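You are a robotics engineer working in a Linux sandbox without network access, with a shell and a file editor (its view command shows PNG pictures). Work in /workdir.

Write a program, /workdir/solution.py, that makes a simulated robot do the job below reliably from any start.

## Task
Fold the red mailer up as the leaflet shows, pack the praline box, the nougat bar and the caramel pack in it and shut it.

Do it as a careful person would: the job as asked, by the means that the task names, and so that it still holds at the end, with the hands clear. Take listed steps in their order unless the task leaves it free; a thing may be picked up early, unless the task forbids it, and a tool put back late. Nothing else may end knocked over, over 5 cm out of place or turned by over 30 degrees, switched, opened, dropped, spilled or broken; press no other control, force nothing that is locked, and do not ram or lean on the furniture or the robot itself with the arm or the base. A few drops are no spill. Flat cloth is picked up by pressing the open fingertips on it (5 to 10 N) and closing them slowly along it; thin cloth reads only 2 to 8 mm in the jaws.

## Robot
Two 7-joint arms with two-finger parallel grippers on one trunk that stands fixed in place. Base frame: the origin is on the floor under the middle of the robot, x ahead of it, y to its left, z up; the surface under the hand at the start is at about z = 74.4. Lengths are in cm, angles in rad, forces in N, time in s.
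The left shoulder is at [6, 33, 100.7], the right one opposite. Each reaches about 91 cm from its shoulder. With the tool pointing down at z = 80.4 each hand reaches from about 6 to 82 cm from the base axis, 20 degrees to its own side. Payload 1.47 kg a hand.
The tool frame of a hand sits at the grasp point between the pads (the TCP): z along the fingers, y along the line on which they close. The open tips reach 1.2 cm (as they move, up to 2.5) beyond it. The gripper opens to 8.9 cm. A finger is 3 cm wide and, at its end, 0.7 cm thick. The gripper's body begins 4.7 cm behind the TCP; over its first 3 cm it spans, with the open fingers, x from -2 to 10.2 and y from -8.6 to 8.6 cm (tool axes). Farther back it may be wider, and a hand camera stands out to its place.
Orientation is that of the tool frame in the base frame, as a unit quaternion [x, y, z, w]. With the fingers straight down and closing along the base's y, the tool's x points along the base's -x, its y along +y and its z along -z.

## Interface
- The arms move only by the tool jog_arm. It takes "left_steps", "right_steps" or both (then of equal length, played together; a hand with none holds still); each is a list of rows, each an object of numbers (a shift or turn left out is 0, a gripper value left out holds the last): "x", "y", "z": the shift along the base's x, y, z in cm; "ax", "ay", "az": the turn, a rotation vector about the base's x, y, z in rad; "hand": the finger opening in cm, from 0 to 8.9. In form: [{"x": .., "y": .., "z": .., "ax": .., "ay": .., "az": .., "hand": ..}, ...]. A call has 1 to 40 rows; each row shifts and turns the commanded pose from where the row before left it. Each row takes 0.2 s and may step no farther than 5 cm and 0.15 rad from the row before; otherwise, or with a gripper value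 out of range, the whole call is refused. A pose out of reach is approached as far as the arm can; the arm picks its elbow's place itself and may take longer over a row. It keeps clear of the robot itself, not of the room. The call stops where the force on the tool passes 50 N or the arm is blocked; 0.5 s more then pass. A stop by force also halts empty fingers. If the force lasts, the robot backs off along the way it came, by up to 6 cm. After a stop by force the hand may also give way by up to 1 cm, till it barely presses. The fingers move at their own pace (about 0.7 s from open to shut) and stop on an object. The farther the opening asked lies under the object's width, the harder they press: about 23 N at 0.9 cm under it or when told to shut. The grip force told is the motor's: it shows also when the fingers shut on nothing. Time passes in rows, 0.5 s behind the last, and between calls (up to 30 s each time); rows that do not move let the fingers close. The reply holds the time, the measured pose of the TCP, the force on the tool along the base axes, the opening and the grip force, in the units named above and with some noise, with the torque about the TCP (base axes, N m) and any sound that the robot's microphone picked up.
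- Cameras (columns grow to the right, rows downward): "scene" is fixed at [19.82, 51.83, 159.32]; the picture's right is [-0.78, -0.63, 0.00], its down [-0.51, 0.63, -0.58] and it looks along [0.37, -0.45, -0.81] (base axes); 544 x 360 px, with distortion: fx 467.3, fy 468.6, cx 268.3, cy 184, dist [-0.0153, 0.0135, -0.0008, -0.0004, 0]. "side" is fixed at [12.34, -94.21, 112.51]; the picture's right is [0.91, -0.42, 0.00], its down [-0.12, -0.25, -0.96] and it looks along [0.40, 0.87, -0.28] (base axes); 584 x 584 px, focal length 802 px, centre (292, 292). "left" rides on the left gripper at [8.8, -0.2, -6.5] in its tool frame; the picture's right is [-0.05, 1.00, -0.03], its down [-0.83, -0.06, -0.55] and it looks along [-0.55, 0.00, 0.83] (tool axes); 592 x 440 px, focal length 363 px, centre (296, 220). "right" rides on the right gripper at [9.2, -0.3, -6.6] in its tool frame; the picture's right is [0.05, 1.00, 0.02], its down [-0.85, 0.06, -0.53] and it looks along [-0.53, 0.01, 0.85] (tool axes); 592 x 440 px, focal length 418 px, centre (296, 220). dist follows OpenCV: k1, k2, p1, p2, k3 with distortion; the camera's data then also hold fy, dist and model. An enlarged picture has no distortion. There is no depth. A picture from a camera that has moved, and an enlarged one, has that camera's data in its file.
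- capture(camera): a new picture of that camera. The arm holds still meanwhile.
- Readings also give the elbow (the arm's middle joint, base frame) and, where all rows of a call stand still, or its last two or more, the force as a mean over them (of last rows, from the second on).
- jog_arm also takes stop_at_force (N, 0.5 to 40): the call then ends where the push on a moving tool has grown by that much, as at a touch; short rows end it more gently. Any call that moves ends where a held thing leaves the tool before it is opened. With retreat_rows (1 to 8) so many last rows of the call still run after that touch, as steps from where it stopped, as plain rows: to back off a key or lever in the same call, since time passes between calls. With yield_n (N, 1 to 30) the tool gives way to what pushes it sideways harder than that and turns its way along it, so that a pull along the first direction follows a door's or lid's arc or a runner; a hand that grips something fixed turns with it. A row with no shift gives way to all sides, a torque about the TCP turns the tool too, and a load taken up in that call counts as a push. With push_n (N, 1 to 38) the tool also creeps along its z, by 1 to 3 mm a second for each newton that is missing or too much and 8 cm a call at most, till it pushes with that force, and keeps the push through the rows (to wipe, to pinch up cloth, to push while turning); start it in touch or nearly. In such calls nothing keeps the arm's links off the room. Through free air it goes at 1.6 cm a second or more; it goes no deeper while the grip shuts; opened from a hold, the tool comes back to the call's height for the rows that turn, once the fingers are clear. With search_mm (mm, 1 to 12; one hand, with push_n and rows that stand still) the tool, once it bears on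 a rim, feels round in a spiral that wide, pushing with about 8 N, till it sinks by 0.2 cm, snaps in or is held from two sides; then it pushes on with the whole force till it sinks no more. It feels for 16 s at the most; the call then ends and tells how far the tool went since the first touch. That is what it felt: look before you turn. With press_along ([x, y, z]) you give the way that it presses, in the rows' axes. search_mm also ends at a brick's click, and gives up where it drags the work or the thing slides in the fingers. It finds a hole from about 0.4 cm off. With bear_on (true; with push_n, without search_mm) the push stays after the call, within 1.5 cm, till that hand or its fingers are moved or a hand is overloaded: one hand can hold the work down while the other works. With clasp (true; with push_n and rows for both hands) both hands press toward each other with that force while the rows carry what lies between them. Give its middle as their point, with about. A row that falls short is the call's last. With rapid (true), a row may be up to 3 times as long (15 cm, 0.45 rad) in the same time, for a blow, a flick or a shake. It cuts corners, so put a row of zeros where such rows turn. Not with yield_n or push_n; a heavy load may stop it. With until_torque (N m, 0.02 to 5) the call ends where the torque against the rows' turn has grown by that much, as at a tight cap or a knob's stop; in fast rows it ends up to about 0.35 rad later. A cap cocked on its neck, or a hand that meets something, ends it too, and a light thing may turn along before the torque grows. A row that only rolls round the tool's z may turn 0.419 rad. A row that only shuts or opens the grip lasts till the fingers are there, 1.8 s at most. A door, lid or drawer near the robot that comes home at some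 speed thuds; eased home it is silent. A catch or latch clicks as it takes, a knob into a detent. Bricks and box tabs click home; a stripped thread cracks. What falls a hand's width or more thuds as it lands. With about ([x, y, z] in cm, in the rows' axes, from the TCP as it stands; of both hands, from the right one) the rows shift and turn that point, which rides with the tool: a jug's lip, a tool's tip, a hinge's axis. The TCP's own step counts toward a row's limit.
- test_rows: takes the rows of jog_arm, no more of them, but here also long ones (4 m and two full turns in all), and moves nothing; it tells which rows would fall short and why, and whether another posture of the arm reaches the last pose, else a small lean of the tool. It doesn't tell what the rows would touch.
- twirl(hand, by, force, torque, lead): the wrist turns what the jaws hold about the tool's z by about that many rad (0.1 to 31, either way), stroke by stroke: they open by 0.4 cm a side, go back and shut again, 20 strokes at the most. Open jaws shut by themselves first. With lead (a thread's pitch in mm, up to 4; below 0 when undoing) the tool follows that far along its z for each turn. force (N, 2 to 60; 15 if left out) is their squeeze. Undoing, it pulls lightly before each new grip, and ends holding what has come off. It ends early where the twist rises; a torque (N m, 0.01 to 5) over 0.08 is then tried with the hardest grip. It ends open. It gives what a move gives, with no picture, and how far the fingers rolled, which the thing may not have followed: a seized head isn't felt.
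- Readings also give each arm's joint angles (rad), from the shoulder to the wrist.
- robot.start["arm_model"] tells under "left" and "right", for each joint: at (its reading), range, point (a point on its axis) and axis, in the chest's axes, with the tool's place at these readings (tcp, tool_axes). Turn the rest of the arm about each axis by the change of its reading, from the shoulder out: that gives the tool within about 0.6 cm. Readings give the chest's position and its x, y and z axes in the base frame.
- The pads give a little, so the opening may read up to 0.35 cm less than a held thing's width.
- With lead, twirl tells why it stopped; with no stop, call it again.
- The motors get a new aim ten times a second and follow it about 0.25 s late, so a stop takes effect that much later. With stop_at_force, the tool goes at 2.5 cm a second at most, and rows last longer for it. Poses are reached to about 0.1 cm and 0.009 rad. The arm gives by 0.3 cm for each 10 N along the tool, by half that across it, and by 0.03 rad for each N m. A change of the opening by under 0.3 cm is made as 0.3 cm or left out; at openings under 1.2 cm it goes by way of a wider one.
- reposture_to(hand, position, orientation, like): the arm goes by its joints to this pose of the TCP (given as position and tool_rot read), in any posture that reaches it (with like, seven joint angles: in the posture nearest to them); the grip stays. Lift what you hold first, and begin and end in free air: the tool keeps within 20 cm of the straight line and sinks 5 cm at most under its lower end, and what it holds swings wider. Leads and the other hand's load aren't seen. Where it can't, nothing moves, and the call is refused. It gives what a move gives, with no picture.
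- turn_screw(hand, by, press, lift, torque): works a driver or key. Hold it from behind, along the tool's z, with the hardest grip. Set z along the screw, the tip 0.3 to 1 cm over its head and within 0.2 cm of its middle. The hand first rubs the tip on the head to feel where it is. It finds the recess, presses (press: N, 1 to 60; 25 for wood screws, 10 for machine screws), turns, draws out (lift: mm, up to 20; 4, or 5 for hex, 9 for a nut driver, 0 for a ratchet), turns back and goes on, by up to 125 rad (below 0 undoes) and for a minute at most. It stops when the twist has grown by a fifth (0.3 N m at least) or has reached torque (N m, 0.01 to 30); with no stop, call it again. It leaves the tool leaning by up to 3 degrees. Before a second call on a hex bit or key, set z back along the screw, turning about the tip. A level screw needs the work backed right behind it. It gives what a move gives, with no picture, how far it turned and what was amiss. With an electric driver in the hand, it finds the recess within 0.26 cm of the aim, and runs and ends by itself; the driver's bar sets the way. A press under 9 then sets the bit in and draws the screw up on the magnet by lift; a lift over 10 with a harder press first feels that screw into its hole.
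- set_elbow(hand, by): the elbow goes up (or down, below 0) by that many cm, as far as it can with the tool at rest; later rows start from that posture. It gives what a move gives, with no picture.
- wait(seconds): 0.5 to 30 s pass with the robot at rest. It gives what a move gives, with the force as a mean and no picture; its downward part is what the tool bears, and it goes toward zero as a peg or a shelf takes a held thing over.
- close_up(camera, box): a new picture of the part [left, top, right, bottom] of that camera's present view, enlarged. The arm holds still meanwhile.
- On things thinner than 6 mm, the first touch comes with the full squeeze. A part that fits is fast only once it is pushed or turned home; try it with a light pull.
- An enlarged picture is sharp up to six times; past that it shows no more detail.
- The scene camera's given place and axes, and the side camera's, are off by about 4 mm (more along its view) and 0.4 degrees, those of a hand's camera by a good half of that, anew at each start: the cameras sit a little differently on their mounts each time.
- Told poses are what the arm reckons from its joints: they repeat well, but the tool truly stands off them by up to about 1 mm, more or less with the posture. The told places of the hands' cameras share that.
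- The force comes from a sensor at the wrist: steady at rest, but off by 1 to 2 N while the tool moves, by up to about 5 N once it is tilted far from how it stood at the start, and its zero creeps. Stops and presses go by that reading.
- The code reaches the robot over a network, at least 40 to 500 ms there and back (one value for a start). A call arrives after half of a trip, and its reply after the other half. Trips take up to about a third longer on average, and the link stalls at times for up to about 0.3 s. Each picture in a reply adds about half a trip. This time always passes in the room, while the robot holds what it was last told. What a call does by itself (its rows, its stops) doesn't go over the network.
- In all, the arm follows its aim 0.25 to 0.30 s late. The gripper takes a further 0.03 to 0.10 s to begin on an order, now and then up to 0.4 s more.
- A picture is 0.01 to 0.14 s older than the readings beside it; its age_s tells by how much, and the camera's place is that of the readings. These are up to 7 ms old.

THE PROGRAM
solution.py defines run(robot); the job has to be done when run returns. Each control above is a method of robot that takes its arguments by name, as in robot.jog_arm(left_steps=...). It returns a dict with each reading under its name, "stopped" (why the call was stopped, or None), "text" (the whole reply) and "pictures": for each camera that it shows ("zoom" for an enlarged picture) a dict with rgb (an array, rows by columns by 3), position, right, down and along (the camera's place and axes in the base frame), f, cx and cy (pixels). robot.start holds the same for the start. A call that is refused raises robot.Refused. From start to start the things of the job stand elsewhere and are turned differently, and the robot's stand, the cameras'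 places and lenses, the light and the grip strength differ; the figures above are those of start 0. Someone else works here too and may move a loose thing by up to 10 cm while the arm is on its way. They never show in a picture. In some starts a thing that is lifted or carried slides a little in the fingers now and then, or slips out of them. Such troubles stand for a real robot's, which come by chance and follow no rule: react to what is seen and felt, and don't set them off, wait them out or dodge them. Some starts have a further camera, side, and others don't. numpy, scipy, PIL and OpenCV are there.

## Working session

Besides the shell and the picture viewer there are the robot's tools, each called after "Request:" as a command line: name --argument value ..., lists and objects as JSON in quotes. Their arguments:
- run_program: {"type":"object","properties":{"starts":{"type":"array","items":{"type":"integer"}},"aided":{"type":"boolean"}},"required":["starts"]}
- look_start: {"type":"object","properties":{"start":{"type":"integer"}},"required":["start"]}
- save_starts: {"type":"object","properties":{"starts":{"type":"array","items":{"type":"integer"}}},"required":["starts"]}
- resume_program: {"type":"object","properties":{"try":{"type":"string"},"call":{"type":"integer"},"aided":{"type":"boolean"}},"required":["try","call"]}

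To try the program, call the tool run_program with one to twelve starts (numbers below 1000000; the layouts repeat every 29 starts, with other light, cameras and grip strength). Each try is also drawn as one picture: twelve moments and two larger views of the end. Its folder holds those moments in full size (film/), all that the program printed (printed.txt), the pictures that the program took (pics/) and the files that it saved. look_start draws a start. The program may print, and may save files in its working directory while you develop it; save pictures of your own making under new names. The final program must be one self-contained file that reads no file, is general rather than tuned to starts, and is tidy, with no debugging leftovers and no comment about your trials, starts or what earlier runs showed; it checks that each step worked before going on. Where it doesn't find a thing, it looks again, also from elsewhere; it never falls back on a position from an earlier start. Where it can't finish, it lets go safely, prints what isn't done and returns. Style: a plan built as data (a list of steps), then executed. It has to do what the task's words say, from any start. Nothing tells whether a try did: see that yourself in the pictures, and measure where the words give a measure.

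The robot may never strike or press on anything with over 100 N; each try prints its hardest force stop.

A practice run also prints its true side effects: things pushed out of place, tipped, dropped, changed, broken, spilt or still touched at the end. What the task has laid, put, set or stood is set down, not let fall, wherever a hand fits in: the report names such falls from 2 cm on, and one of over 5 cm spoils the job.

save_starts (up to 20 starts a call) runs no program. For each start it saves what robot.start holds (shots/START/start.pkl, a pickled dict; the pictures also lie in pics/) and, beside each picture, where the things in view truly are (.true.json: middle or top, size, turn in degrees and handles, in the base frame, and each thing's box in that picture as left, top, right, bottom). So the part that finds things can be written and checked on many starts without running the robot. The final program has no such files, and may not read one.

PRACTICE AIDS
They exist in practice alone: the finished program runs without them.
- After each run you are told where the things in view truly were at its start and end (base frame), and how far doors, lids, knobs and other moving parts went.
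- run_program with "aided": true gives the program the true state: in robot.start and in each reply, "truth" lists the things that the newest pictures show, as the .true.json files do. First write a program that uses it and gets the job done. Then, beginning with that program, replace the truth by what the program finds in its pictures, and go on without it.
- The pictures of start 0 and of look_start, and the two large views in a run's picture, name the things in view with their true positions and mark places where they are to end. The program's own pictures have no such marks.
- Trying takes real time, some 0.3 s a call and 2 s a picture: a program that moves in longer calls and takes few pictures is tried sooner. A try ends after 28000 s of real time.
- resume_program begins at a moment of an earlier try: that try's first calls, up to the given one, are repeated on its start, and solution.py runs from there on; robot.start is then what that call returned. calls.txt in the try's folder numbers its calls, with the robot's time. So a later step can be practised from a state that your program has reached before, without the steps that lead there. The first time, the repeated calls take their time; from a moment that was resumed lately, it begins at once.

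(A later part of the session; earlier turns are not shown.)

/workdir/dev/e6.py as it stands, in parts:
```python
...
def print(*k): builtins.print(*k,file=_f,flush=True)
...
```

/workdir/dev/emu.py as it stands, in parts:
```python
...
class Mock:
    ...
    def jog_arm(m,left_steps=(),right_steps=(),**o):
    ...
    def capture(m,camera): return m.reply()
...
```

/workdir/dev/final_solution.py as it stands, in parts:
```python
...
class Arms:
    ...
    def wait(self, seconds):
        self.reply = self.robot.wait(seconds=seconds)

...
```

```bash
cd /workdir && sed -n 1,12p runs/122_start56/calls.txt | cut -c1-260; grep -n "^class Job" solution.py; sed -n '/^class Job/,/^def press_on/p' solution.py | head -260
```

```text
1 1.1 s jog_arm
2 4.8 s reposture_to
3 6.2 s jog_arm
4 10.0 s reposture_to
5 11.4 s jog_arm
6 11.4 s capture
7 16.8 s reposture_to
8 17.6 s jog_arm
9 18.5 s reposture_to
10 19.3 s jog_arm
11 19.3 s capture
12 25.3 s reposture_to
593:class Job(Arms):
class Job(Arms):
    """The arms and their cameras, with what is known of the mailer."""

    def __init__(self, robot):
        super().__init__(robot, WORKPLACE)
        self.mounts, self.tables = {h: np.zeros(6) for h in NAME}, {}
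        self.holds, self.raised = {}, set()

    def view(self, h):
        return View(self.robot.capture(camera=NAME[h])["pictures"][NAME[h]], self.mounts[h], self.tables.get(h))

    def look(self, h, share=0.6):
        """Takes the mailer's place from a new picture; tells whether that share of its edges is there."""
        view, edges = self.view(h), fixed_edges(self.raised, h)
        frame, met = fit([view], edges, search(view, edges, self.frame, 12.5, range(-24, 25, 4)))
        if met > share:
            self.frame = frame
        return met > share

    def covered(self, view, mask, points):
        """Which of these places the mask covers in the picture."""
        return sample(mask, view.project(self.frame.to_base(points))) > 0.5

    def sees_card(self, h, points):
        view = self.view(h)
        return self.covered(view, view.red > RED, points).mean() > 0.35


# ---------------------------------------------------------------- standing by and holding

def standby(h, u=-2):
    """Beside the mailer, with its near side in the camera's view."""
    return vec(u, 22 * h, CRUISE), facing(h * V), WIDE


def hover(job, h, point, height):
    """Brings that hand's camera to where it looks straight down on the point."""
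    def pose(roll):
        axes = leaning(heading(bearing(point - job.shoulder(h)) + roll), -32)
        return vec(*point[:2], height) - axes @ (9, 0, -6.5), axes, WIDE

    job.travel(h, pose(job.easiest((0, -45 * h, -90 * h, -120 * h, 90 * h), lambda roll: [(h, [pose(roll)])])))


def let_go(job, h, opening):
    job.grip(h, opening)
    job.move(h, [backed(job.shifted(h))], slack=3)


def release(job, h):
    if job.place(h)[2] < 20:
        let_go(job, h, job.width(h) + 1.5)


def park(job, h):
    if job.holds.pop(h, None) is hold_wall:
        let_go(job, h, 3)
    if np.linalg.norm(job.place(h) - job.aloft(h, standby(h))[0]) > 2:
        job.travel(h, standby(h))


def press_on(job, h, point, lean, opening, force):
```

```bash
cd /workdir && sed -n 1,400p solution.py
```

```text
"""Folds the red mailer up, packs the three sweets in it and shuts it.

Places are given in the mailer's frame, in cm and degrees: the origin is on the table under the middle of the
base, u points to the lid, v to the left and w up. A pose is the TCP's place, the tool's axes and the opening.
"""
import itertools
import re
from collections import namedtuple
from contextlib import suppress
from functools import partial

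import cv2
import numpy as np
from scipy import ndimage
from scipy.optimize import least_squares
from scipy.spatial.transform import Rotation as Rot

U, V, W = np.eye(3)
LEFT, RIGHT = 1, -1
BACK, FRONT = 1, -1
NAME = {LEFT: "left", RIGHT: "right"}
CARD = 0.3
RIM = 7.05
LID_CREASE = np.array([5.9, 0, RIM])
WIDE = 8.6
CRUISE = 31
REACH = 74
EASY = 0.3
TRIES = 4
ASKEW = 52
SWEET_HEIGHT = 1.6
RED = 0.62
MOUNT_DOUBT = (0.25, 0.25, 0.4, 0.004, 0.004, 0.004)

Sweet = namedtuple("Sweet", "colour length width")


class Trouble(Exception):
    """A step did not work."""


def require(condition, complaint):
    if not condition:
        raise Trouble(complaint)


# ---------------------------------------------------------------- geometry

def vec(*v):
    return np.array(v, float)


def unit(v):
    return np.asarray(v, float) / np.linalg.norm(v, axis=-1, keepdims=True)


def sin(deg):
    return np.sin(np.radians(deg))


def cos(deg):
    return np.cos(np.radians(deg))


def heading(deg):
    return vec(cos(deg), sin(deg), 0)


def bearing(v):
    return np.degrees(np.arctan2(v[1], v[0]))


def turn(axis, deg):
    return Rot.from_rotvec(unit(axis) * np.radians(deg)).as_matrix()


def on_arc(hinge, out, radius, angle):
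    return hinge + radius * (cos(angle) * out + sin(angle) * W)


def swung(pose, hinge, axis, angle):
    """The pose turned about a crease."""
    spin = turn(axis, angle)
    return hinge + spin @ (pose[0] - hinge), spin @ pose[1], pose[2]


def facing(camera, u=0.0, v=0.0):
    """Tool axes with the fingers down and the camera on the given side; the wrist leans by u and v degrees."""
    x = unit(camera)
    down = np.column_stack([x, np.cross(-W, x), -W])
    if abs(x[0]) > abs(x[1]):
        return turn(U, -v) @ turn(V, u) @ down
    return turn(V, u) @ turn(U, -v) @ down


def leaning(camera, lean):
    """Tool axes with the wrist leaning toward the camera's side."""
    return turn(np.cross(W, camera), lean) @ facing(camera)


def tip_reach(opening):
    """How far the fingertips stand beyond the TCP: the fingers swing on links."""
    return np.sqrt(5.5 ** 2 - (opening / 2 - 0.9) ** 2) - 3.0


def tips_at(point, axes, opening):
    """The pose that puts the point midway between the fingertips there."""
    return np.asarray(point, float) - tip_reach(opening) * axes[:, 2], axes, opening


def pad_offset(axes, opening, side):
    """From the TCP to the end of the pad on the given side, at the height of that finger's lowest corner."""
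    corner = 1.25 * abs(axes[2, 0]) + 0.35 * (1 - np.hypot(axes[2, 1], axes[2, 2]))
    return tip_reach(opening) * axes[:, 2] + np.sign(axes[:, 1] @ side) * opening / 2 * axes[:, 1] - corner * W


def pad_at(point, axes, opening, side):
    return np.asarray(point, float) - pad_offset(axes, opening, side), axes, opening


def lifted(pose, height):
    return vec(*pose[0][:2], max(pose[0][2], height)), *pose[1:]


def backed(pose, distance=5):
    return pose[0] - distance * pose[1][:, 2], *pose[1:]


def spread(path, step):
    """Fills a path in, from after its first pose, so that no two poses are farther apart than a row may go."""
    poses = []
    for (point, axes, _), (goal, tool, opening) in zip(path, path[1:]):
        spin = Rot.from_matrix(tool @ axes.T).as_rotvec()
        n = int(max(np.linalg.norm(goal - point) / step, np.linalg.norm(spin) / 0.145) - 1e-6) + 1
        poses += [(point + t * (goal - point), Rot.from_rotvec(t * spin).as_matrix() @ axes, opening)
                  for t in np.arange(1, n + 1) / n]
    return poses


class Frame:
    """A level frame that stands in the base frame."""

    def __init__(self, origin, yaw):
        self.origin, self.yaw, self.axes = np.array(origin, float), yaw, turn(W, yaw)

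    def to_base(self, points):
        return self.origin + np.asarray(points) @ self.axes.T

    def from_base(self, points):
        return (np.asarray(points) - self.origin) @ self.axes

    def poses_to_base(self, poses):
        return [(self.to_base(point), self.axes @ axes, opening) for point, axes, opening in poses]

    def poses_from(self, other, poses):
        return Frame(self.from_base(other.origin), other.yaw - self.yaw).poses_to_base(poses)

    def moved(self, u, v, yaw, w=0.0):
        return Frame(self.to_base((u, v, w)), self.yaw + yaw)

    def distance(self, other):
        return np.linalg.norm(other.origin - self.origin) + abs(other.yaw - self.yaw) / 3


WORKPLACE = Frame((48, 12, 74.2), 0)


# ---------------------------------------------------------------- the arms

class Chain:
    """An arm's joints, for trying a stroke out from many postures at once."""

    BULK = np.transpose([(0, 0, -8), (0, 0, -24), (7, 0, -8)])

    def __init__(self, model, chest):
        self.rest, self.axes = np.array(model["at"]), np.array(model["axis"])
        self.low, self.high = np.transpose(model["range"])
        self.shoulder = np.add(chest, model["point"][0])
        self.links = np.diff(model["point"] + [model["tcp"]], axis=0)
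        self.tool = np.transpose(model["tool_axes"])
        self.cross = np.array([np.cross(np.eye(3), axis) for axis in self.axes])

    def forward(self, q):
        """For each posture: the places of the joints and the TCP, the joints' axes and the tool's axes."""
        angle = (q - self.rest)[..., None, None]
        turns = np.eye(3) + np.sin(angle) * self.cross + (1 - np.cos(angle)) * (self.cross @ self.cross)
        turns = np.stack(list(itertools.accumulate(turns.swapaxes(0, 1), np.matmul)), 1)
        links = np.einsum("njab,jb->nja", turns, self.links)
        places = self.shoulder + np.cumsum(np.concatenate([0 * links[:, :1], links], 1), 1)
        return places, np.einsum("njab,jb->nja", turns, self.axes), turns[:, -1] @ self.tool

    def solve(self, q, pose, rounds, damping, firm=False):
        """Brings the postures to the pose by the least motion; also gives the leeway left, in rad.

        For a firm press the arm has to keep farther away from singular postures.
        """
        for _ in range(rounds):
            places, axes, tool = self.forward(q)
            miss = np.hstack([pose[0] - places[:, -1], 30 * Rot.from_matrix(pose[1] @ tool.swapaxes(1, 2)).as_rotvec()])
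            rates = np.concatenate([np.cross(axes, places[:, -1:] - places[:, :-1]), 30 * axes], 2)
            damped = rates.swapaxes(1, 2) @ rates + damping * np.eye(6)
            change = (rates @ np.linalg.solve(damped, miss[..., None]))[..., 0]
            q = np.clip(q + change / np.maximum(1, 2.5 * np.abs(change).max(1, keepdims=True)), self.low, self.high)
        places -= self.shoulder
        hand = places[:, -1:] + (tool @ self.BULK).swapaxes(1, 2)
        hand[..., 2] = np.maximum(hand[..., 2], 0)
        ends = np.delete(np.minimum(q - self.low, self.high - q), 3, 1).min(1)
        stretched, twisted = q[:, 3] - 0.5, 2.5 - np.abs(q[:, 4])
        bulge_at_shoulder = (q[:, 1] < 0) & (q[:, 2] * self.axes[0, 2] < 0)
        folded = 3 * (3.17 - 0.2 * np.minimum(q[:, 2] ** 2, 1.5 + 0.6 * bulge_at_shoulder) - q[:, 3])
        singular = (np.linalg.svd(rates, compute_uv=False)[:, -1] - 2.5) / 15 + (0 if firm else 0.21)
        spare = [ends, stretched, twisted, folded, singular, (np.linalg.norm(hand, axis=2).min(1) - 12.5) / 10,
                 (places[:, 3, 2] + 0.4 * np.minimum(places[:, 3, 0], 0)) / 30]
        return q, np.where(np.linalg.norm(miss, axis=1) < 0.3, np.min(spare, 0), -np.linalg.norm(miss, axis=1) / 30)

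    def leeway(self, q, poses, firm):
        """The least leeway that each posture keeps along the poses; a joint that has to race has none."""
        least = np.full(len(q), EASY)
        for pose in poses:
            last, (q, spare) = q, self.solve(q, pose, 4, 0.2, firm)
            least = np.min([least, spare, 0.8 - np.abs(q - last).max(1)], 0)
        return least

    def posture(self, poses, firm):
        """The leeway and the joints of the best posture to begin the poses in; a high elbow is preferred."""
        outward = self.axes[0, 2] * np.radians(bearing(poses[0][0] - self.shoulder))
        seeds = [(outward - swivel, pitch, swivel, 1.7, 0, 1.2, roll) for swivel, pitch, roll
                 in itertools.product(np.linspace(-1.5, 1.5, 7), (-0.7, 0.7), (-2.5, 0, 2.5))]
        q, _ = self.solve(np.array(seeds), poses[0], 25, 4)
        least = self.leeway(q, poses, firm)
        best = np.argmax(least - 0.02 * np.abs(q[:, [2, 4]]).sum(1))
        return least[best], q[best]


class Arms:
    """Both arms, moved by poses in the mailer's frame."""

    def __init__(self, robot, frame):
        self.robot, self.reply, self.frame = robot, robot.start, frame
        self.aim = {h: self.measured(h) for h in NAME}
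        self.chains = {h: Chain(robot.start["arm_model"][NAME[h]], robot.start["chest position"]) for h in NAME}
        self.carrying, self.clicks = False, 0

    def measured(self, h):
        return (np.array(self.reply[NAME[h] + "_position"], float),
                Rot.from_quat(self.reply[NAME[h] + "_tool_rot"]).as_matrix())

    def place(self, h):
        return self.frame.from_base(self.measured(h)[0])

    def width(self, h):
        return self.reply[NAME[h] + "_width"]

    def force(self, h):
        return np.array(self.reply[NAME[h] + "_wrist_force"], float) @ self.frame.axes

    def shoulder(self, h):
        return self.frame.from_base(self.chains[h].shoulder)

    def shifted(self, h, by=(0, 0, 0), opening=None):
        """The pose that was last asked for, shifted."""
        point, axes = self.aim[h]
        return self.frame.from_base(point) + by, self.frame.axes.T @ axes, opening

    def rows(self, h, poses):
        point, axes = self.aim[h]
        rows = []
        for goal, tool, opening in poses:
            change = np.r_[goal - point, Rot.from_matrix(tool @ axes.T).as_rotvec()]
            rows.append(dict(zip(("x", "y", "z", "ax", "ay", "az"), map(float, change))))
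            if opening is not None:
                rows[-1]["hand"] = float(np.clip(opening, 0, 8.9))
            point, axes = goal, tool
        return rows

    def parted(self, why):
        """Whether a call stopped only because card that was being pushed has left the fingers."""
        return bool(why) and "left the tool" in why and not self.carrying

    def move_both(self, paths, step=3.0, slack=0.6, resume=True, **options):
        """Plays the paths together, falling short by no more than the slack; tells whether a touch ended them."""
        for _ in range(30):
            if not any(paths.values()):
                return False
            paths = {h: spread([self.shifted(h), *path], step) for h, path in paths.items() if path}
            count = min(40, max(map(len, paths.values())))
            batch = {h: self.frame.poses_to_base((path + path[-1:] * count)[:count]) for h, path in paths.items()}
            self.reply = self.robot.jog_arm(**{NAME[h] + "_steps": self.rows(h, batch[h]) for h in batch}, **options)
            why, short = self.reply["stopped"], re.search(r"out of reach.*?row (\d+)", self.reply["text"])
            self.clicks += "click" in self.reply["text"]
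            for h in batch:
                self.aim[h] = self.measured(h) if why or short or "push_n" in options else batch[h][-1][:2]
            if self.parted(why):
                if not resume:
                    return False
                count = max(1, int(re.search(r"row (\d+)", why).group(1)) - 1)
            elif why:
                require("as much as was asked" in why, why)
                return True
            elif short:
                first = int(short.group(1))
                misses = np.max([[np.linalg.norm(pose[0] - self.aim[h][0]) for pose in batch[h][first - 1:]]
                                 for h in batch], 0)
                require(misses.min() < slack, "a pose is out of reach")
                count = first + misses.argmin()
            paths = {h: path[count:] for h, path in paths.items()}
        raise Trouble("the hand makes no headway")

    def move(self, h, path, step=3.0, **options):
        return self.move_both({h: path}, step, **options)

    def touch(self, h, by, force=3.0, step=0.1):
        """Creeps by that shift till the hand meets something; tells whether it did."""
        return self.move(h, [self.shifted(h, by)], step, stop_at_force=force)

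    def grip(self, h, opening):
        self.move(h, [self.shifted(h, opening=opening)] * 2)
        return self.width(h)

    def push(self, h, pose, force, rows=5, stay=False):
        self.move(h, [pose] * rows, push_n=force, press_along=[0, 0, -1], bear_on=stay)

    def bear_down(self, h, force):
        """Keeps pressing straight down, with the sideways strain taken out."""
        idle = self.force(h)
        self.push(h, self.shifted(h), force, 3, stay=True)
        strain = (self.force(h) - idle) * (1, 1, 0)
        self.push(h, self.shifted(h, strain / 15), force, 3, stay=True)

    def lean_in(self, h, force):
        """Sinks in short steps till the hand presses with about that force, metered by the arm's own give."""
        for _ in range(18):
            if (missing := min(force - self.force(h)[2], 45 - np.linalg.norm(self.force(h)))) > 2:
                self.move(h, [self.shifted(h, -min(missing / 45, 0.3) * W)] * 2, resume=False)

    def wait(self, seconds):
        self.reply = self.robot.wait(seconds=seconds)

    def aloft(self, h, pose):
        """The pose lifted clear of everything, and drawn in where the arm would not reach that far."""
        point, axes, opening = lifted(pose, CRUISE)
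        while True:
            wrist = (point - self.shoulder(h)) @ axes - 24.7 * W
            if np.hypot(wrist[2], np.hypot(*wrist[:2]) - 7.6) < 62.5:
                return point, axes, opening
            point = point - 0.3 * heading(bearing(point - self.shoulder(h)))

    def way_down(self, h, pose):
        return [self.aloft(h, pose)] + [lifted(pose, max(pose[0][2] + 3, 11)), pose] * int(pose[0][2] < CRUISE)

    def posture(self, h, stroke, firm=False):
        path = self.way_down(h, stroke[0]) + list(stroke[1:]) + self.way_down(h, stroke[-1])[1::-1]
        return self.chains[h].posture(self.frame.poses_to_base(path[:1] + spread(path, 6)), firm)

    def leeway(self, strokes, floor=-np.inf):
        """The least leeway in any of these (hand, stroke) pairs; it is not worked out below the floor."""
        least = EASY
        for h, stroke in strokes:
            if least > floor:
                least = min(least, self.posture(h, stroke)[0])
        return least

    def easiest(self, ways, strokes, enough=EASY):
        """The first way whose strokes leave the joints enough leeway, or else the one that leaves the most."""
        best, most = None, -np.inf
        for way in ways:
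            if most < enough and (leeway := self.leeway(strokes(way), most)) > most:
                best, most = way, leeway
        return best

    def rise(self, h):
        if self.shifted(h)[0][2] < CRUISE - 0.5:
            self.move(h, self.way_down(h, self.shifted(h))[1::-1], 4.5, slack=5)

    def descend(self, h, pose, force=10):
        require(not self.move(h, [pose], 1, stop_at_force=force), "something is in the hand's way")

    def cross_to(self, h, pose, joints):
        """Goes to the pose by the joints; if no way leads straight to that posture, by way of any other."""
        point, axes, _ = self.frame.poses_to_base([pose])[0]
        go = partial(self.robot.reposture_to, hand=NAME[h], position=point.tolist(),
                     orientation=Rot.from_matrix(axes).as_quat().tolist())
        for _ in range(3):
            try:
                self.reply = go(like=joints.tolist())
            except self.robot.Refused:
                self.reply = go()
                with suppress(self.robot.Refused):
                    self.reply = go(like=joints.tolist())
            why = self.reply["stopped"]
            self.aim[h] = self.measured(h) if why else (point, axes)
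            if not self.parted(why):
                break
        require(not why, why)

    def travel(self, h, *stroke, firm=False, force=10):
        """Crosses over to the start of a stroke, in a posture that suits all of it, and feels its way down."""
        self.rise(h)
        above, *down = self.way_down(h, stroke[0])
        self.cross_to(h, above, self.posture(h, stroke, firm)[1])
```

```bash
cd /workdir && sed -n 225,345p runs/122_start56/calls.txt | awk '{printf "%s:%s:%s  ", $1,$2,substr($4,1,3)} END{print ""}'; ls runs/122_start56/pics | tr '\n' ' '; cat dev/rs dev/mk; cat dev/e25.py; cat dev/stub.py
```

```text
225:517.4:jog  226:518.4:jog  227:521.0:jog  228:521.9:jog  229:523.5:jog  230:524.5:jog  231:525.6:jog  232:526.6:jog  233:527.6:jog  234:528.6:jog  235:529.6:jog  236:530.6:jog  237:531.6:jog  238:532.6:jog  239:534.3:jog  240:535.3:jog  241:536.3:jog  242:537.3:jog  243:538.3:jog  244:539.3:jog  245:540.3:jog  246:541.3:jog  247:542.3:jog  248:543.4:jog  249:544.4:jog  250:545.6:jog  251:546.8:jog  252:548.4:jog  253:553.4:rep  254:554.6:jog  255:557.3:jog  256:558.5:rep  257:560.3:jog  258:560.4:cap  259:561.5:rep  260:562.3:jog  261:562.4:cap  262:564.7:rep  263:567.1:jog  264:570.6:jog  265:572.7:jog  266:573.9:jog  267:575.1:jog  268:575.2:cap  269:578.0:rep  270:579.7:jog  271:581.5:jog  272:584.7:jog  273:588.1:jog  274:589.7:jog  275:590.9:jog  276:591.9:jog  277:592.7:jog  278:596.9:jog  279:599.6:jog  280:602.2:jog  281:604.4:jog  282:605.3:jog  283:606.5:jog  284:607.5:jog  285:609.3:jog  286:612.1:rep  287:613.5:jog  288:614.8:jog  289:615.8:jog  290:617.6:jog  291:618.9:rep  292:620.3:jog  293:620.4:cap  294:622.7:rep  295:625.1:jog  296:628.6:jog  297:630.8:jog  298:632.0:jog  299:633.2:jog  300:633.2:cap  301:636.0:rep  302:638.4:jog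  303:640.2:jog  304:644.2:jog  305:647.2:jog  306:648.8:jog  307:650.1:jog  308:651.1:jog  309:652.1:jog  310:653.1:jog  311:657.4:jog  312:660.0:jog  313:662.6:jog  314:664.8:jog  315:666.2:jog  316:668.3:jog  317:671.4:jog  318:674.5:jog  319:676.1:jog  320:677.3:jog  321:678.3:jog  322:679.3:jog  323:680.3:jog  324:684.5:jog  325:687.1:jog  326:689.8:jog  327:692.0:jog  328:693.4:jog  329:695.5:jog  330:698.7:jog  331:701.2:jog  332:702.9:jog  333:704.1:jog  334:705.1:jog  335:706.2:jog  336:707.2:jog  337:711.4:jog  338:712.4:jog  339:713.4:jog  340:714.4:jog  341:716.2:jog  342:718.6:rep  343:720.0:jog  344:721.7:jog  345:722.8:jog  
000_left.json 000_left.png 000_right.json 000_right.png 000_scene.json 000_scene.png 000_side.json 000_side.png 008_left.json 008_left.png 014_left.json 014_left.png 018_left.json 018_left.png 021_left.json 021_left.png 025_right.json 025_right.png 029_right.json 029_right.png 035_right.json 035_right.png 046_right.json 046_right.png 047_right.json 047_right.png 092_left.json 092_left.png 100_left.json 100_left.png 142_right.json 142_right.png 150_right.json 150_right.png 163_right.json 163_right.png 164_right.json 164_right.png 177_right.json 177_right.png 182_left.json 182_left.png 190_left.json 190_left.png 203_left.json 203_left.png 204_left.json 204_left.png 216_left.json 216_left.png 219_left.json 219_left.png 245_right.json 245_right.png 301_left.json 301_left.png 304_right.json 304_right.png 311_right.json 311_right.png 338_right.json 338_right.png 345_right.json 345_right.png 397_right.json 397_right.png 404_right.json 404_right.png 428_left.json 428_left.png 480_right.json 480_right.png 481_right.json 481_right.png 492_right.json 492_right.png 496_right.json 496_right.png 497_right.json 497_right.png 500_right.json 500_right.png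 504_right.json 504_right.png 511_right.json 511_right.png 512_left.json 512_left.png 523_right.json 523_right.png 524_right.json 524_right.png 525_right.json 525_right.png 526_right.json 526_right.png 529_right.json 529_right.png 533_right.json 533_right.png 540_right.json 540_right.png 541_left.json 541_left.png 552_right.json 552_right.png 553_right.json 553_right.png 554_right.json 554_right.png 555_right.json 555_right.png 558_right.json 558_right.png 562_right.json 562_right.png 569_right.json 569_right.png 570_left.json 570_left.png 580_right.json 580_right.png 581_right.json 581_right.png 582_left.json 582_left.png 588_left.json 588_left.png 599_left.json 599_left.png 605_right.json 605_right.png 611_right.json 611_right.png 622_right.json 622_right.png 623_right.json 623_right.png 624_right.json 624_right.png 625_right.json 625_right.png 626_right.json 626_right.png 632_right.json 632_right.png 640_right.json 640_right.png 672_left.json 672_left.png 673_right.json 673_right.png 674_right.json 674_right.png 675_left.json 675_left.png #!/bin/bash
# dev/rs 071_start41 e9.py
cd /workdir; dev/mk $2; grep -h "^STATE" runs/$1/log.txt | sed 's/^STATE /STATE=/' >> solution.py
#!/bin/bash
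cd /workdir/dev; cat core.py see.py fold.py plan.py stub.py $1 > ../solution.py
STATE=dict(mounts={1:[0.]*6,-1:[0.]*6},tables={1:[0.2,-0.7],-1:[0.2,-0.7]},z=73.25)
def sweets(job,tag):
    snap(job,'left','right'); _T(job)
    m=job.seen['red mailer']; F=Frame(m['centre'],m['yaw']%180-90)
    log(tag,m['centre'],m['yaw'],m['tilt'],[F.from_base(job.seen[n]['centre']).round(2) for n in('praline box','nougat bar','caramel pack') if n in job.seen],job.force(1),job.force(-1),ang(job))
STATE['z']=73.33
def run(robot):
    def f():
        job=resumed(robot,WALLS+[('side',1),('side',-1)]); sweets(job,'before')
        execute(job,PLAN[-1:])
    guarded(f)
import pickle,builtins,traceback
np.set_printoptions(precision=2,suppress=True,linewidth=200)
_f=open('log.txt','w')
def log(*k): builtins.print(*k,file=_f,flush=True)
MODEL={'left': {'at': [0.65956, -0.14137, 0.05306, 1.85598, 0.00716, 1.42576, -2.43107], 'range': [[-3.05433, 3.05433], [-2.02458, 2.05949], [-3.05433, 3.05433], [-0.05236, 3.15905], [-3.05433, 3.05433], [-1.65806, 3.10669], [-3.05433, 3.05433]], 'point': [[6.0, 33.0, 0.0], [6.0, 33.0, 0.0], [2.74, 35.53, 29.01], [6.67, 32.13, 29.75], [33.15, 9.24, 32.5], [33.15, 9.24, 32.5], [38.92, 4.27, 22.81]], 'axis': [[0.0, 0.0, -1.0], [0.6128, 0.7903, 0.0], [0.1114, -0.0864, -0.99], [0.6534, 0.7569, 0.0075], [-0.7498, 0.6459, 0.1434], [0.6527, 0.7576, 0.0004], [-0.0012, 0.0005, 1.0]], 'slides': [False, False, False, False, False, False, False], 'tcp': [38.94, 4.27, 7.83], 'tool_axes': [[-1.0, 0.0006, -0.0012], [0.0006, 1.0, -0.0005], [0.0012, -0.0005, -1.0]]}, 'right': {'at': [-1.13307, -0.60772, 0.67911, 2.18864, 0.36861, 1.45805, 2.54836], 'range': [[-3.05433, 3.05433], [-2.02458, 2.05949], [-3.05433, 3.05433], [-0.05236, 3.15905], [-3.05433, 3.05433], [-1.65806, 3.10669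], [-3.05433, 3.05433]], 'point': [[6.0, -33.0, 0.0], [6.0, -33.0, 0.0], [-1.09, -17.85, 24.06], [3.32, -19.49, 26.39], [33.8, -36.6, 29.68], [33.8, -36.6, 29.68], [40.1, -40.84, 19.97]], 'axis': [[0.0, 0.0, 1.0], [0.9057, 0.4239, 0.0], [-0.242, 0.5171, 0.821], [0.4861, 0.7969, -0.3586], [0.8247, -0.5541, -0.1135], [0.5577, 0.8301, -0.0007], [-0.0012, 0.0, -1.0]], 'slides': [False, False, False, False, False, False, False], 'tcp': [40.08, -40.84, 4.99], 'tool_axes': [[-1.0, -0.0017, 0.0012], [-0.0017, 1.0, 0.0], [-0.0012, 0.0, -1.0]]}}
def _T(a):
    a.seen.update({t['name']:t for t in a.reply.get('truth',[])})
    return {t['name']:t for t in a.reply.get('truth',[])}
def ang(a):
    T={''.join(w[0] for w in n.split()[2:]).upper():t['now'] for n,t in _T(a).items() if 'now' in t and 'mailer' in n}
    return ' '.join('%s=%.0f'%(n,T[n]) for n in sorted(T) if abs(T[n])>2.6 and (abs(T[n]-90)>4.6 or n in('L','TF','LLW','RLW')))
def where(a):
    m=_T(a).get('red mailer')
    if not m: return ''
    return '%s %.0f/%.0f'%(a.frame.from_base(m['centre']).round(1),(m['yaw']+90-a.frame.yaw+90)%180-90,m['tilt'])
def st(a,name,*hs,idle=0):
    if name[:2]=='==': a.step=name[2:]; return log('==',a.step,a.robot.n,round(a.reply['t']))
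    if name.startswith('tight') and name.endswith('0.30 '): return
    if name.startswith('TROUBLE'):
        log('  joints',a.joints(1),a.joints(-1),a.place(1),a.place(-1))
        for c in('side','scene'):
            try: a.robot.capture(camera=c)
            except Exception: pass
    if name.startswith(('item','laid','slid')) and a.step[9:] in _T(a):
        t=a.seen[a.step[9:]]; name+=' true %s %s %s'%(t['centre'] if name[0]=='i' else a.frame.from_base(t['centre']).round(1),t['yaw'],t['size'][:2])
    log(' ',name,' '.join('%s F%s w%.2f'%(NAME[h][0],(a.force(h)-idle).round(1),a.width(h)) for h in hs),where(a),ang(a))
class Spy:
    def __init__(s,r): s.r=r; s.start={'arm_model':MODEL,**r.start}; s.Refused=r.Refused; s.n=0
    def __getattr__(s,k):
        def f(**w):
            rep=getattr(s.r,k)(**w); s.n+=1
            extra=[l[:260] for l in rep['text'].split('\n') if not l.startswith(('t:','left_','right_','chest','left joints','right joints','stops so far')) and 'as much as was asked' not in l]
            if extra and k!='capture': log('   !',s.n,k,[x.replace('; the commanded pose is now the measured one','').replace('the held thing left the tool','LEFT').replace('stopped in ','') for x in extra],[n[0] for n in w if 'steps' in n],rep.get('left_wrist_force'),rep.get('right_wrist_force'),[(t['centre'][:2],t['yaw']) for t in rep.get('truth',[]) if t['name']=='red mailer'])
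            return rep
        return f
Job0=Job
Frame.__repr__=lambda s:'<%.0f,%.0f,%.0f>'%(*s.origin[:2],s.yaw)
class Job(Job0):
    def __init__(s,robot):
        global JOB; JOB=s
        super().__init__(Spy(robot)); s.seen={}; s.pics=[]; s.step=''; _T(s)
    def joints(s,h): return s.reply[NAME[h]+'_joint angles']
    def view(s,h):
        r=s.robot.capture(camera=NAME[h]); p=dict(r['pictures'][NAME[h]]); s.reply={**s.reply,'truth':r.get('truth',[])}; _T(s)
        s.pics.append(dict(pic=p,h=h,step=s.step,raised=set(s.raised),truth=dict(s.seen),frame=(s.frame.origin,s.frame.yaw),tool=s.measured(h),width=s.width(h),carry=s.carrying,mounts=s.mounts,tables=s.tables,n=s.robot.n))
        return View(p,s.mounts[h],s.tables.get(h))
def snap(job,*cams):
    for c in cams or ('scene',):
        p=job.robot.capture(camera=c); job.reply={**job.reply,'truth':p.get('truth',[])}; p=p['pictures'][c]
        if c in('left','right'): continue
        d=job.frame.to_base((0,0,6))-p['position']; z=d@p['along']; x=p['cx']+p['f']*(d@p['right'])/z; y=p['cy']+p['f']*(d@p['down'])/z; r=p['f']*17/z
        job.robot.close_up(camera=c,box=[int(max(0,x-r)),int(max(0,y-r*.75)),int(min(p['rgb'].shape[1],x+r)),int(min(p['rgb'].shape[0],y+r*.75))])
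run0=run
def guarded(f):
    try: f()
    except Exception: builtins.print('CRASH'); log(traceback.format_exc()[-1200:])
    log('STATE',dict(mounts={h:m.round(4).tolist() for h,m in JOB.mounts.items()},tables={h:np.round(t,2).tolist() for h,t in JOB.tables.items()},z=round(JOB.frame.origin[2],2)))
    pickle.dump(JOB.pics,open('pics.pkl','wb'))
def run(robot): guarded(lambda:run0(robot))
def resumed(robot,raised=(),holds={}):
    job=Job(robot); job.mounts={h:np.array(m) for h,m in STATE['mounts'].items()}; job.tables=STATE['tables']
    if 'red mailer' not in job.seen: snap(job,'left','right'); _T(job)
    m=job.seen['red mailer']; job.frame=Frame((*m['centre'][:2],STATE['z']),m['yaw']%180-90); job.raised=set(raised); job.holds=dict(holds)
    return job
def execute(job,steps):
    for s in steps:
        if not attempt(job,*s): return log('GAVE UP')
WALLS=[('wall',1),('wall',-1)]
def exact(keys):
    global ang
    def ang(a):
        T={''.join(w[0] for w in n.split()[2:]).upper():t['now'] for n,t in _T(a).items() if 'now' in t and 'mailer' in n}
        return ' '.join('%s=%.1f'%(n,T[n]) for n in keys.split() if n in T)
```

```bash
cd /workdir && sed -n 400,408p solution.py; sed -n 695,790p solution.py; sed -n 1030,1047p solution.py; cat dev/e23.py; cat dev/l dev/s
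```

```text
        self.cross_to(h, above, self.posture(h, stroke, firm)[1])
        self.move(h, down[:1] or [above], 4.5, slack=1.5)
        if down:
            self.descend(h, down[1], force)


# ---------------------------------------------------------------- seeing the mailer

def traced(*corners):
def locate(job, h):
    """Has that hand find the mailer from beside it, or else from higher up; gives how far it has moved."""
    first = job.frame
    for _ in range(4):
        park(job, h)
        last = job.frame
        if not job.look(h):
            look_round(job, h)
        elif job.frame.distance(last) < 3:
            return job.frame.distance(first)
    raise Trouble("the mailer's place stays uncertain")


def hold(job, h, how):
    """Pins the mailer with one hand, and has the other look where it now lies."""
    for _ in range(3):
        if job.holds.get(h) is not how:
            if job.holds.get(h) is hold_wall:
                park(job, h)
            locate(job, -h)
            job.holds[h] = how
            how(job, h)
        if locate(job, -h) < 2:
            return
        park(job, h)
    raise Trouble("the mailer does not stay in its place")


def feel_card(job, h, axes):
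    """Touches the flat card with the outer finger; gives the height of its upper face."""
    idle = job.force(h)
    require(job.touch(h, -2 * W, step=0.07), "there is no card under the finger")
    return (job.place(h) + pad_offset(axes, WIDE, h * V))[2] + (job.force(h) - idle)[2] / 23


# ---------------------------------------------------------------- finding and placing the blank

def spot_blank(job):
    """The blank's rough place. Apart from its lid it looks the same turned half round, so both ways are compared."""
    job.frame = WORKPLACE
    hover(job, RIGHT, vec(0, -38, 0), 55)
    for u, v in ((0, 6), (12, 12), (-8, 0), (10, -6)):
        hover(job, LEFT, vec(u, v, 0), 55)
        view = job.view(LEFT)
        frame, met = fit([view], BLANK, search(view, BLANK, WORKPLACE.moved(u, v, 0), 25, range(-180, 180, 4)), (), 1)
        if met > 0.6:
            twin = frame.moved(0, 0, -np.copysign(180, frame.yaw))
            return max(frame, twin, key=lambda place: view.contrast(place.to_base(BLANK)))
    raise Trouble("the flat mailer is not to be seen")


def find_blank(job):
    """Finds the flat mailer, and learns from four views of it and a touch how the cameras sit on their mounts."""
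    job.frame, views = spot_blank(job), []
    for h in NAME:
        hover(job, h, vec(6, 4 * h, 0), 42)
        views.append(job.view(h))
        job.tables[h] = views[-1].surroundings(job.frame.to_base(BLANK))
        park(job, h)
        views.append(job.view(h))
    axes = facing(U, v=6)
    job.frame, met = fit(views, BLANK, job.frame, job.mounts.values(), 1)
    require(met > 0.6, "the views of the flat mailer do not agree")
    job.travel(LEFT, pad_at((0, 8, CARD + 1.2), axes, WIDE, V))
    level = feel_card(job, LEFT, axes) - CARD - 0.09
    job.frame, _ = fit(views, BLANK, job.frame.moved(0, 0, 0, level), job.mounts.values())


def second_side_strokes(job, frame):
    """The right side's strokes, allowing for the way the box creeps while the left side is rolled."""
    return [(RIGHT, job.frame.poses_from(frame.moved(0.7, 0, 4), stroke))
            for stroke in (roll_and_rock(RIGHT), side_stroke(RIGHT))]


def folding_strokes(job, frame):
    """The strokes of folding that ask most of the arms, were the blank to lie there or creep a little farther off."""
    strokes = [(h, ear_stroke(h, end)) for h in NAME for end in (BACK, FRONT)] + [(LEFT, side_stroke(LEFT))]
    strokes += [(h, Frame(1.2 * U, 0).poses_to_base(ear_stroke(h, BACK)[:1])) for h in NAME]
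    return second_side_strokes(job, frame) + [(h, job.frame.poses_from(frame, stroke)) for h, stroke in strokes]


def extent(frame):
    """How near, how far and how far to the left the blank reaches when it lies there."""
    points = frame.to_base(BLANK[:, 0])
    return points[:, 0].min(), points[:, 0].max(), points[:, 1].max()


def other_places(frame):
    """Places for the blank within the depth of table that it takes up now, the nearest first."""
    near, far, left = extent(frame)
    places = []
    for share, x, y in itertools.product((1, 0.75, 0.5, 0.25, 0), (0, 0.5, 1), (0, 2, 4, 7)):
        low, high, side = extent(Frame((0, 0, 0), share * frame.yaw))
        origin = (1 - x) * (near - low) + x * (far + 1 - high), left - side - y, frame.origin[2]
        places.append(Frame(origin, share * frame.yaw))
    return sorted(places, key=frame.distance)
    def at(angle):
        point, axes, _ = swung(grasp, fold, h * U, 0.35 * angle)
        return point - fold + on_arc(vec(0, 9.3 * h, CARD / 2), h * V, 7.55 - min(angle, 70) / 65, angle), axes, 0

    return [at(t) for t in np.linspace(0, 88, 19)], [at(t) for t in np.linspace(88, 55, 6)]


def side_stroke(h):
    return flap_stroke(h, 16.92 * h * V, 6.73, sum(side_lift(h), [])[::3])


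def rolling_leeway(job, shift):
    frame = job.frame.moved(shift, 0, 0)
    strokes = [(LEFT, job.frame.poses_from(frame, roll_and_rock(LEFT))), *second_side_strokes(job, frame)]
    return min(job.posture(h, stroke, firm=True)[0] for h, stroke in strokes)


def raise_side(job, h, how):
STATE=dict(mounts={1:[0.]*6,-1:[0.]*6},tables={1:[0.2,-0.7],-1:[0.2,-0.7]},z=73.25)
def sweets(job,tag):
    snap(job,'left','right'); _T(job)
    m=job.seen['red mailer']; F=Frame(m['centre'],m['yaw']%180-90)
    log(tag,m['centre'],m['yaw'],m['tilt'],[F.from_base(job.seen[n]['centre']).round(2) for n in('praline box','nougat bar','caramel pack') if n in job.seen],job.force(1),job.force(-1),ang(job))
STATE['z']=73.33
def run(robot):
    def f():
        job=resumed(robot,WALLS+[('side',1),('side',-1)],{1:hold_wall}); job.grip(-1,WIDE); job.grip(-1,WIDE); sweets(job,'before')
        execute(job,PLAN[19:21]); sweets(job,'after'); execute(job,PLAN[21:])
    guarded(f)
#!/bin/bash
cd /workdir; n=${1:-$(ls runs | tail -1 | cut -c1-3)}; for d in runs/${n}*; do echo "#### $d"; grep -v -E "row [23] .left hand.: LEFT.. ..l..|row [23] .right hand.: LEFT.. ..r..|way 0.30 |  (bite|level|top|taken|drawn|look|item) " $d/log.txt | sed -E 's/\[ ?-?0\.[0-2]? +-?0\.[0-2]? +0\.[12]\] -?[01]\/0//' | cut -c1-150; done
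#!/usr/bin/env python3
import sys,glob,re,os
n=sys.argv[1] if len(sys.argv)>1 else sorted(os.listdir('/workdir/runs'))[-1][:3]
for d in sorted(glob.glob('/workdir/runs/%s*'%n)):
    t=open(d+'/log.txt').read(); f=lambda p:' '.join(re.findall(p,t))
    rolls=[(re.findall(r'  press \d+',r),'click' in r) for r in re.findall(r'== roll.*?(?=\n==|\Z)',t,re.S)]
    looks=sorted(re.findall(r'look \w+ (\S+)',t))
    print(d.split('_')[1],'found',f(r'found (\S+ dz \S+)'),'drags',t.count('dragged'),'takes',t.count('taken'),'looks',*looks[:3],'card',f(r'card (\S+)'),'moved'*('  moved' in t),'rolls',*['%d%s'%(len(a),'c'*c) for a,c in rolls],'slid',f(r'slid (\S+)'),'packed',f(r'packed (\d\d+)'),'pile',f(r'pile \S+ (\S+)'),'bent',f(r'bent .*? r F\[ *(\S+)'),'home',f(r'home (-?0\S+)'))
    step=''
    for l in t.split('\n'):
        if l[:2]=='==': step=l
        if 'TROUBLE' in l or 'Error' in l: print('   ',step,l[:230])
```

```bash
cd /workdir && sed -n '/^def flap_stroke/,/^def raise_wall/p' solution.py; grep -n "def bite" -B30 -A3 solution.py | head -5; sed -n 1022,1030p solution.py
```

```text
def flap_stroke(h, hinge, length, lift):
    """The key poses of raising a flap and then lifting by it."""
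    return [pad_at(hinge + (length + out) * h * V + up * W, facing(U, v=lean * h), WIDE, h * V)
            for out, up, lean in ((-1.4, 7, 6), (0.6, 0, 6), (2, 0.5, 25))] + lift + [backed(lift[-1])]


def take_flap(job, h, hinge, length, push, lift):
    """Raises a flat flap on that hand's side and pinches it, ready for the lift."""
    axes, out, grasp = facing(U, v=25 * h), h * V, lift[0]
    across = grasp[1][:, 1] * np.sign(grasp[1][:, 1] @ out)
    stroke = flap_stroke(h, hinge, length, lift)
    job.travel(h, *stroke)
    for extra, lean in ((1, 3.5), (2.5, 6), (2.5, 2.5), (4, 4.5)):
        lift_edge(job, h, hinge, length, push + extra, lean)
        job.move(h, [pad_at(on_arc(hinge + CARD / 2 * W, out, length, t) + 1.3 * axes[:, 2], axes, 4, out)
                     for t in np.linspace(16.5, 63.5, 8)], 1)
        job.move(h, [(grasp[0] - (g - CARD) / 2 * across, grasp[1], g) for g in (4, 3.3, 2.6, 1.9, 1.3)], 0.6)
        job.move(h, [grasp] * 4)
        if has_card(job, h):
            return
        job.move(h, [job.shifted(h, 5 * W), stroke[0]], 1.5)
    raise Trouble("the flap does not come off the table")


def has_card(job, h):
    return 0.12 < job.width(h) < 0.8


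# ---------------------------------------------------------------- front and back wall

def ear_hinge(h, end):
    return vec(9.5 * end, 9.0 * h, 0)


def with_wall(pose, end, angle):
    return swung(pose, vec(5.9 * end, 0, CARD / 2), -end * V, angle)


def wall_grip(h, end, angle, opening=0):
    """A pinch on the front wall's top or on the back wall's flat ear, with that wall at the angle."""
    v, slant = (4, 10) if end == FRONT else (12.4, 39)
    upright = facing(h * V, v=slant * h)
    point, axes, _ = with_wall(tips_at((5.9 * end, v * h, 4), upright, 0), end, angle - 90)
    if end == FRONT and angle < 90:
        return point + (axes - upright)[:, 2], upright, opening
    return point, axes, opening


def wall_ways(end):
    """The ways to raise a wall: which hand lifts it, leaning how far, and up to which angle."""
    ways = itertools.product((end, -end), (70, 60, 80), (25, 35, 15))
    return [(h, lean, top) for h, top, lean in ways if top - lean <= 45]


def wall_lift(end, h, lean, top):
    grasp = flap_grip(h, ear_hinge(h, end), 1.8, lean * end)
    return [with_wall(grasp, end, t) for t in range(0, top + 1, 5)]


def wall_strokes(end, h, lean, top):
    first, bent, last = (wall_grip(-h, end, angle, 3.6) for angle in (top, 133, 84))
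    return [(h, flap_stroke(h, ear_hinge(h, end), 5.45, wall_lift(end, h, lean, top)[::2])),
            (-h, [backed(first, 6), first, bent, last, backed(last)])]


def raise_wall(job, end):


# ---------------------------------------------------------------- side walls

def side_lift(h):
    fold = vec(0, 16.92 * h, CARD / 2)
    grasp = flap_grip(h, fold * V, 3.4, 0)

    def at(angle):
```

```bash
cd /workdir && sed -n '/^def lift_edge/,/^def flap_stroke/p' solution.py; cat > dev/e26.py <<'E'
def run(robot):
    s=robot.start
    print({k:s[k] for k in s if k.startswith(('left','right','t','stopped')) and k not in('text','truth')})
E
cp dev/e26.py solution.py; sed -n 276,290p runs/122_start56/calls.txt
```

```text
def lift_edge(job, h, hinge, length, push, lean):
    """Slides one pad along the table against a flap's cut edge, raises the flap by friction and goes round its edge."""
    axes, out = facing(U, v=lean * h), h * V

    def at(radius, angle=0.0, up=0.0):
        return pad_at(on_arc(hinge, out, radius, angle) + up * W, axes, WIDE, out)

    job.descend(h, at(length - 1.4, up=0.9))
    idle = job.force(h)
    level = feel_card(job, h, axes)
    hinge = hinge + (level - CARD - 0.1) * W
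    job.move(h, [at(length - 1.4, up=0.6), at(length + 0.6, up=0.6), at(length + 0.6), at(length + 0.6)], 1)
    hinge = hinge + ((job.force(h) - idle)[2] - 2.5) / 23 * W
    bite = 0.2
    for _ in range(4):
        job.move(h, [at(length - bite)], 0.3)
        felt = (job.force(h) - idle) @ out
        if felt > push - 0.7:
            break
        bite += (push + 0.3 - felt) / 14
    job.move(h, [at(length - bite + 0.3 * bite * sin(t), t) for t in (0.5, 1, 2, 4, 7, 10, *range(15, 71, 5))], 0.7)
    job.move(h, [at(length + 1.0, t) for t in np.linspace(70, 15, 5)], 1.5)


def flap_grip(h, hinge, radius, lean):
    """The pinch on a flap that stands at 65 degrees."""
    return tips_at(on_arc(hinge + CARD / 2 * W, h * V, radius, 65), facing(U, lean, 25 * h), 0)


def flap_stroke(h, hinge, length, lift):
276 591.9 s jog_arm
277 592.7 s jog_arm
278 596.9 s jog_arm
279 599.6 s jog_arm
280 602.2 s jog_arm
281 604.4 s jog_arm
282 605.3 s jog_arm
283 606.5 s jog_arm
284 607.5 s jog_arm
285 609.3 s jog_arm
286 612.1 s reposture_to
287 613.5 s jog_arm
288 614.8 s jog_arm
289 615.8 s jog_arm
290 617.6 s jog_arm
```

```bash
cd /workdir && cat > solution.py <<'E'
def run(robot):
    s=robot.start
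    def show(s):
        print({k:s[k] for k in s if k in ('t','stopped','left_position','left_wrist_force','left_ft_torque','left_joint angles','right_position','right_wrist_force','right_width','left_width')})
    show(s)
    for i in range(3):
        r=robot.wait(seconds=5); print(r['left_position'],r['left_wrist_force'])
    r=robot.capture(camera='side')
    r=robot.capture(camera='right')
    print([(t['name'][11:],t.get('now'),t['centre'] if t['name']=='red mailer' else '') for t in r.get('truth',[]) if 'red mailer' in t['name']])
E
```

```text
(no output)
```

Request:
resume_program --try "122_start56" --call 281 --aided true

```text
start 56: the program ran to its end; ended at 621 s after 5 calls; force stops 0; side effects: sweets box is still touched; sweets box right inner is still touched; picture: runs/123_start56/film.png
truly, at the start (base frame, cm): red mailer middle [41.6, 23.3, 74.5], turned -68.0 degrees; praline box middle [45.2, -12.0, 75.1], turned -139.0 degrees; red mailer inside top [42.0, 23.4, 74.6], turned -68.0 degrees; nougat bar middle [60.6, -12.1, 75.1], turned -8.0 degrees; caramel pack middle [61.6, 0.9, 75.2], turned -11.0 degrees; red mailer right inner wall middle [49.3, 4.5, 74.5], turned to 0.0 degrees (shut 90.0, open 0.0); red mailer front wall middle [33.0, 19.8, 74.5], turned to 0.0 degrees (shut 90.0, open 0.0); red mailer back wall middle [50.3, 26.8, 74.5], turned to -0.0 degrees (shut 90.0, open 0.0); red mailer right wall top middle [47.9, 7.9, 74.5], turned to 0.0 degrees (shut 90.0, open 0.0); red mailer left outer wall middle [36.8, 35.1, 74.5], turned to -0.0 degrees (shut 90.0, open 0.0); red mailer right outer wall middle [46.5, 11.4, 74.5], turned to -0.0 degrees (shut 90.0, open 0.0); red mailer left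 front ear middle [28.7, 30.6, 74.5], turned to -0.0 degrees (shut 90.0, open 0.0); red mailer right front ear middle [37.5, 9.0, 74.5], turned to -0.0 degrees (shut 90.0, open 0.0); red mailer left back ear middle [45.7, 37.6, 74.5], turned to 0.0 degrees (shut 90.0, open 0.0); red mailer right back ear middle [54.5, 16.0, 74.5], turned to 0.0 degrees (shut 90.0, open 0.0); red mailer left wall top middle [35.3, 38.7, 74.5], turned to 0.0 degrees (shut 90.0, open 0.0)
truly, at the end (base frame, cm): red mailer middle [42.0, 23.4, 74.5], turned -64.0 degrees; praline box middle [45.2, -12.0, 75.1], turned -139.0 degrees; red mailer inside top [42.4, 23.6, 74.6], turned -64.0 degrees; nougat bar middle [60.6, -12.1, 75.1], turned -8.0 degrees; caramel pack middle [61.6, 0.9, 75.2], turned -11.0 degrees; red mailer right inner wall middle [50.2, 6.8, 78.6], turned to 44.3 degrees (shut 90.0, open 0.0); red mailer right wall top middle [49.3, 8.6, 75.6], turned to 7.4 degrees (shut 90.0, open 0.0); red mailer front wall middle [36.7, 20.8, 77.9], turned to 90.5 degrees (shut 90.0, open 0.0); red mailer back wall middle [47.4, 26.1, 77.9], turned to 87.8 degrees (shut 90.0, open 0.0); red mailer left inner wall middle [38.2, 31.2, 77.9], turned to 87.4 degrees (shut 90.0, open 0.0); red mailer right outer wall middle [47.7, 12.0, 75.0], turned to 8.2 degrees (shut 90.0, open 0.0); red mailer left outer wall middle [37.8, 31.8, 77.9], turned to 89.6 degrees (shut 90.0, open 0.0); red mailer left back ear middle [41.0, 33.0, 77.9], turned to 89.5 degrees (shut 90.0, open 0.0); red mailer left wall top middle [38.0, 31.5, 81.4], turned to 92.0 degrees (shut 90.0, open 0.0); red mailer right back ear middle [49.1, 16.7, 77.9], turned to 85.7 degrees (shut 90.0, open 0.0); red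 mailer right front ear middle [43.1, 14.0, 77.8], turned to 90.9 degrees (shut 90.0, open 0.0)
truly, parts that move: red mailer right inner wall turns from 90 (shut) to 0 (open) degrees: 0 at the start, 0 to 60.1 on the way, 44.3 at the end; red mailer front wall turns from 90 (shut) to 0 (open) degrees: 0 at the start, 0 to 132.6 on the way, 90.5 at the end; red mailer back wall turns from 90 (shut) to 0 (open) degrees: -0 at the start, -0.1 to 132.3 on the way, 87.8 at the end; red mailer right wall top turns from 90 (shut) to 0 (open) degrees: 0 at the start, -0.2 to 7.4 on the way, 7.4 at the end; red mailer left outer wall turns from 90 (shut) to 0 (open) degrees: -0 at the start, -0 to 90.4 on the way, 89.6 at the end; red mailer right outer wall turns from 90 (shut) to 0 (open) degrees: -0 at the start, -5 to 8.2 on the way, 8.2 at the end; red mailer left front ear turns from 90 (shut) to 0 (open) degrees: -0 at the start, -1.8 to 157.4 on the way, 89.5 at the end; red mailer right front ear turns from 90 (shut) to 0 (open) degrees: -0 at the start, -0 to 158.1 on the way, 90.9 at the end
{'stopped': None, 't': 604.4, 'left_position': [41.31, 24.63, 77.35], 'left_wrist_force': [0.4, 0.9, 26.3], 'left_ft_torque': [0.19, -0.03, 0.02], 'left_width': 0.0, 'left_joint angles': [0.215, 0.028, 0.017, 2.719, 1.058, 0.298, 1.257], 'right_position': [50.26, 6.62, 79.88], 'right_wrist_force': [0.6, -0.3, -0.1], 'right_width': 1.33}
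[41.31, 24.63, 77.35] [0.5, 0.8, 26.4]
[41.31, 24.63, 77.35] [0.4, 0.7, 26.4]
[41.31, 24.63, 77.35] [0.5, 0.8, 26.4]
[('', None, [42.0, 23.4, 74.5]), ('inside', None, ''), ('right inner wall', 44.3, ''), ('right wall top', 7.4, ''), ('front wall', 90.5, ''), ('back wall', 87.8, ''), ('left inner wall', 87.4, ''), ('right outer wall', 8.2, ''), ('left outer wall', 89.6, ''), ('left front ear', 89.5, ''), ('left back ear', 89.5, ''), ('left wall top', 92.0, ''), ('right back ear', 85.7, '')]
```

```bash
cd /workdir && cat > solution.py <<'E'
def run(robot):
    s=robot.start
    def show(s):
        print(s['t'],s['stopped'],s['left_position'],s['left_wrist_force'],s['left_joint angles'],s['right_width'])
    show(s)
    for i in range(12):
        r=robot.jog_arm(right_steps=[{'hand':0}]*4); show(r)
        if r['stopped']: print(r['text'][-500:]); break
E
```

```text
(no output)
```

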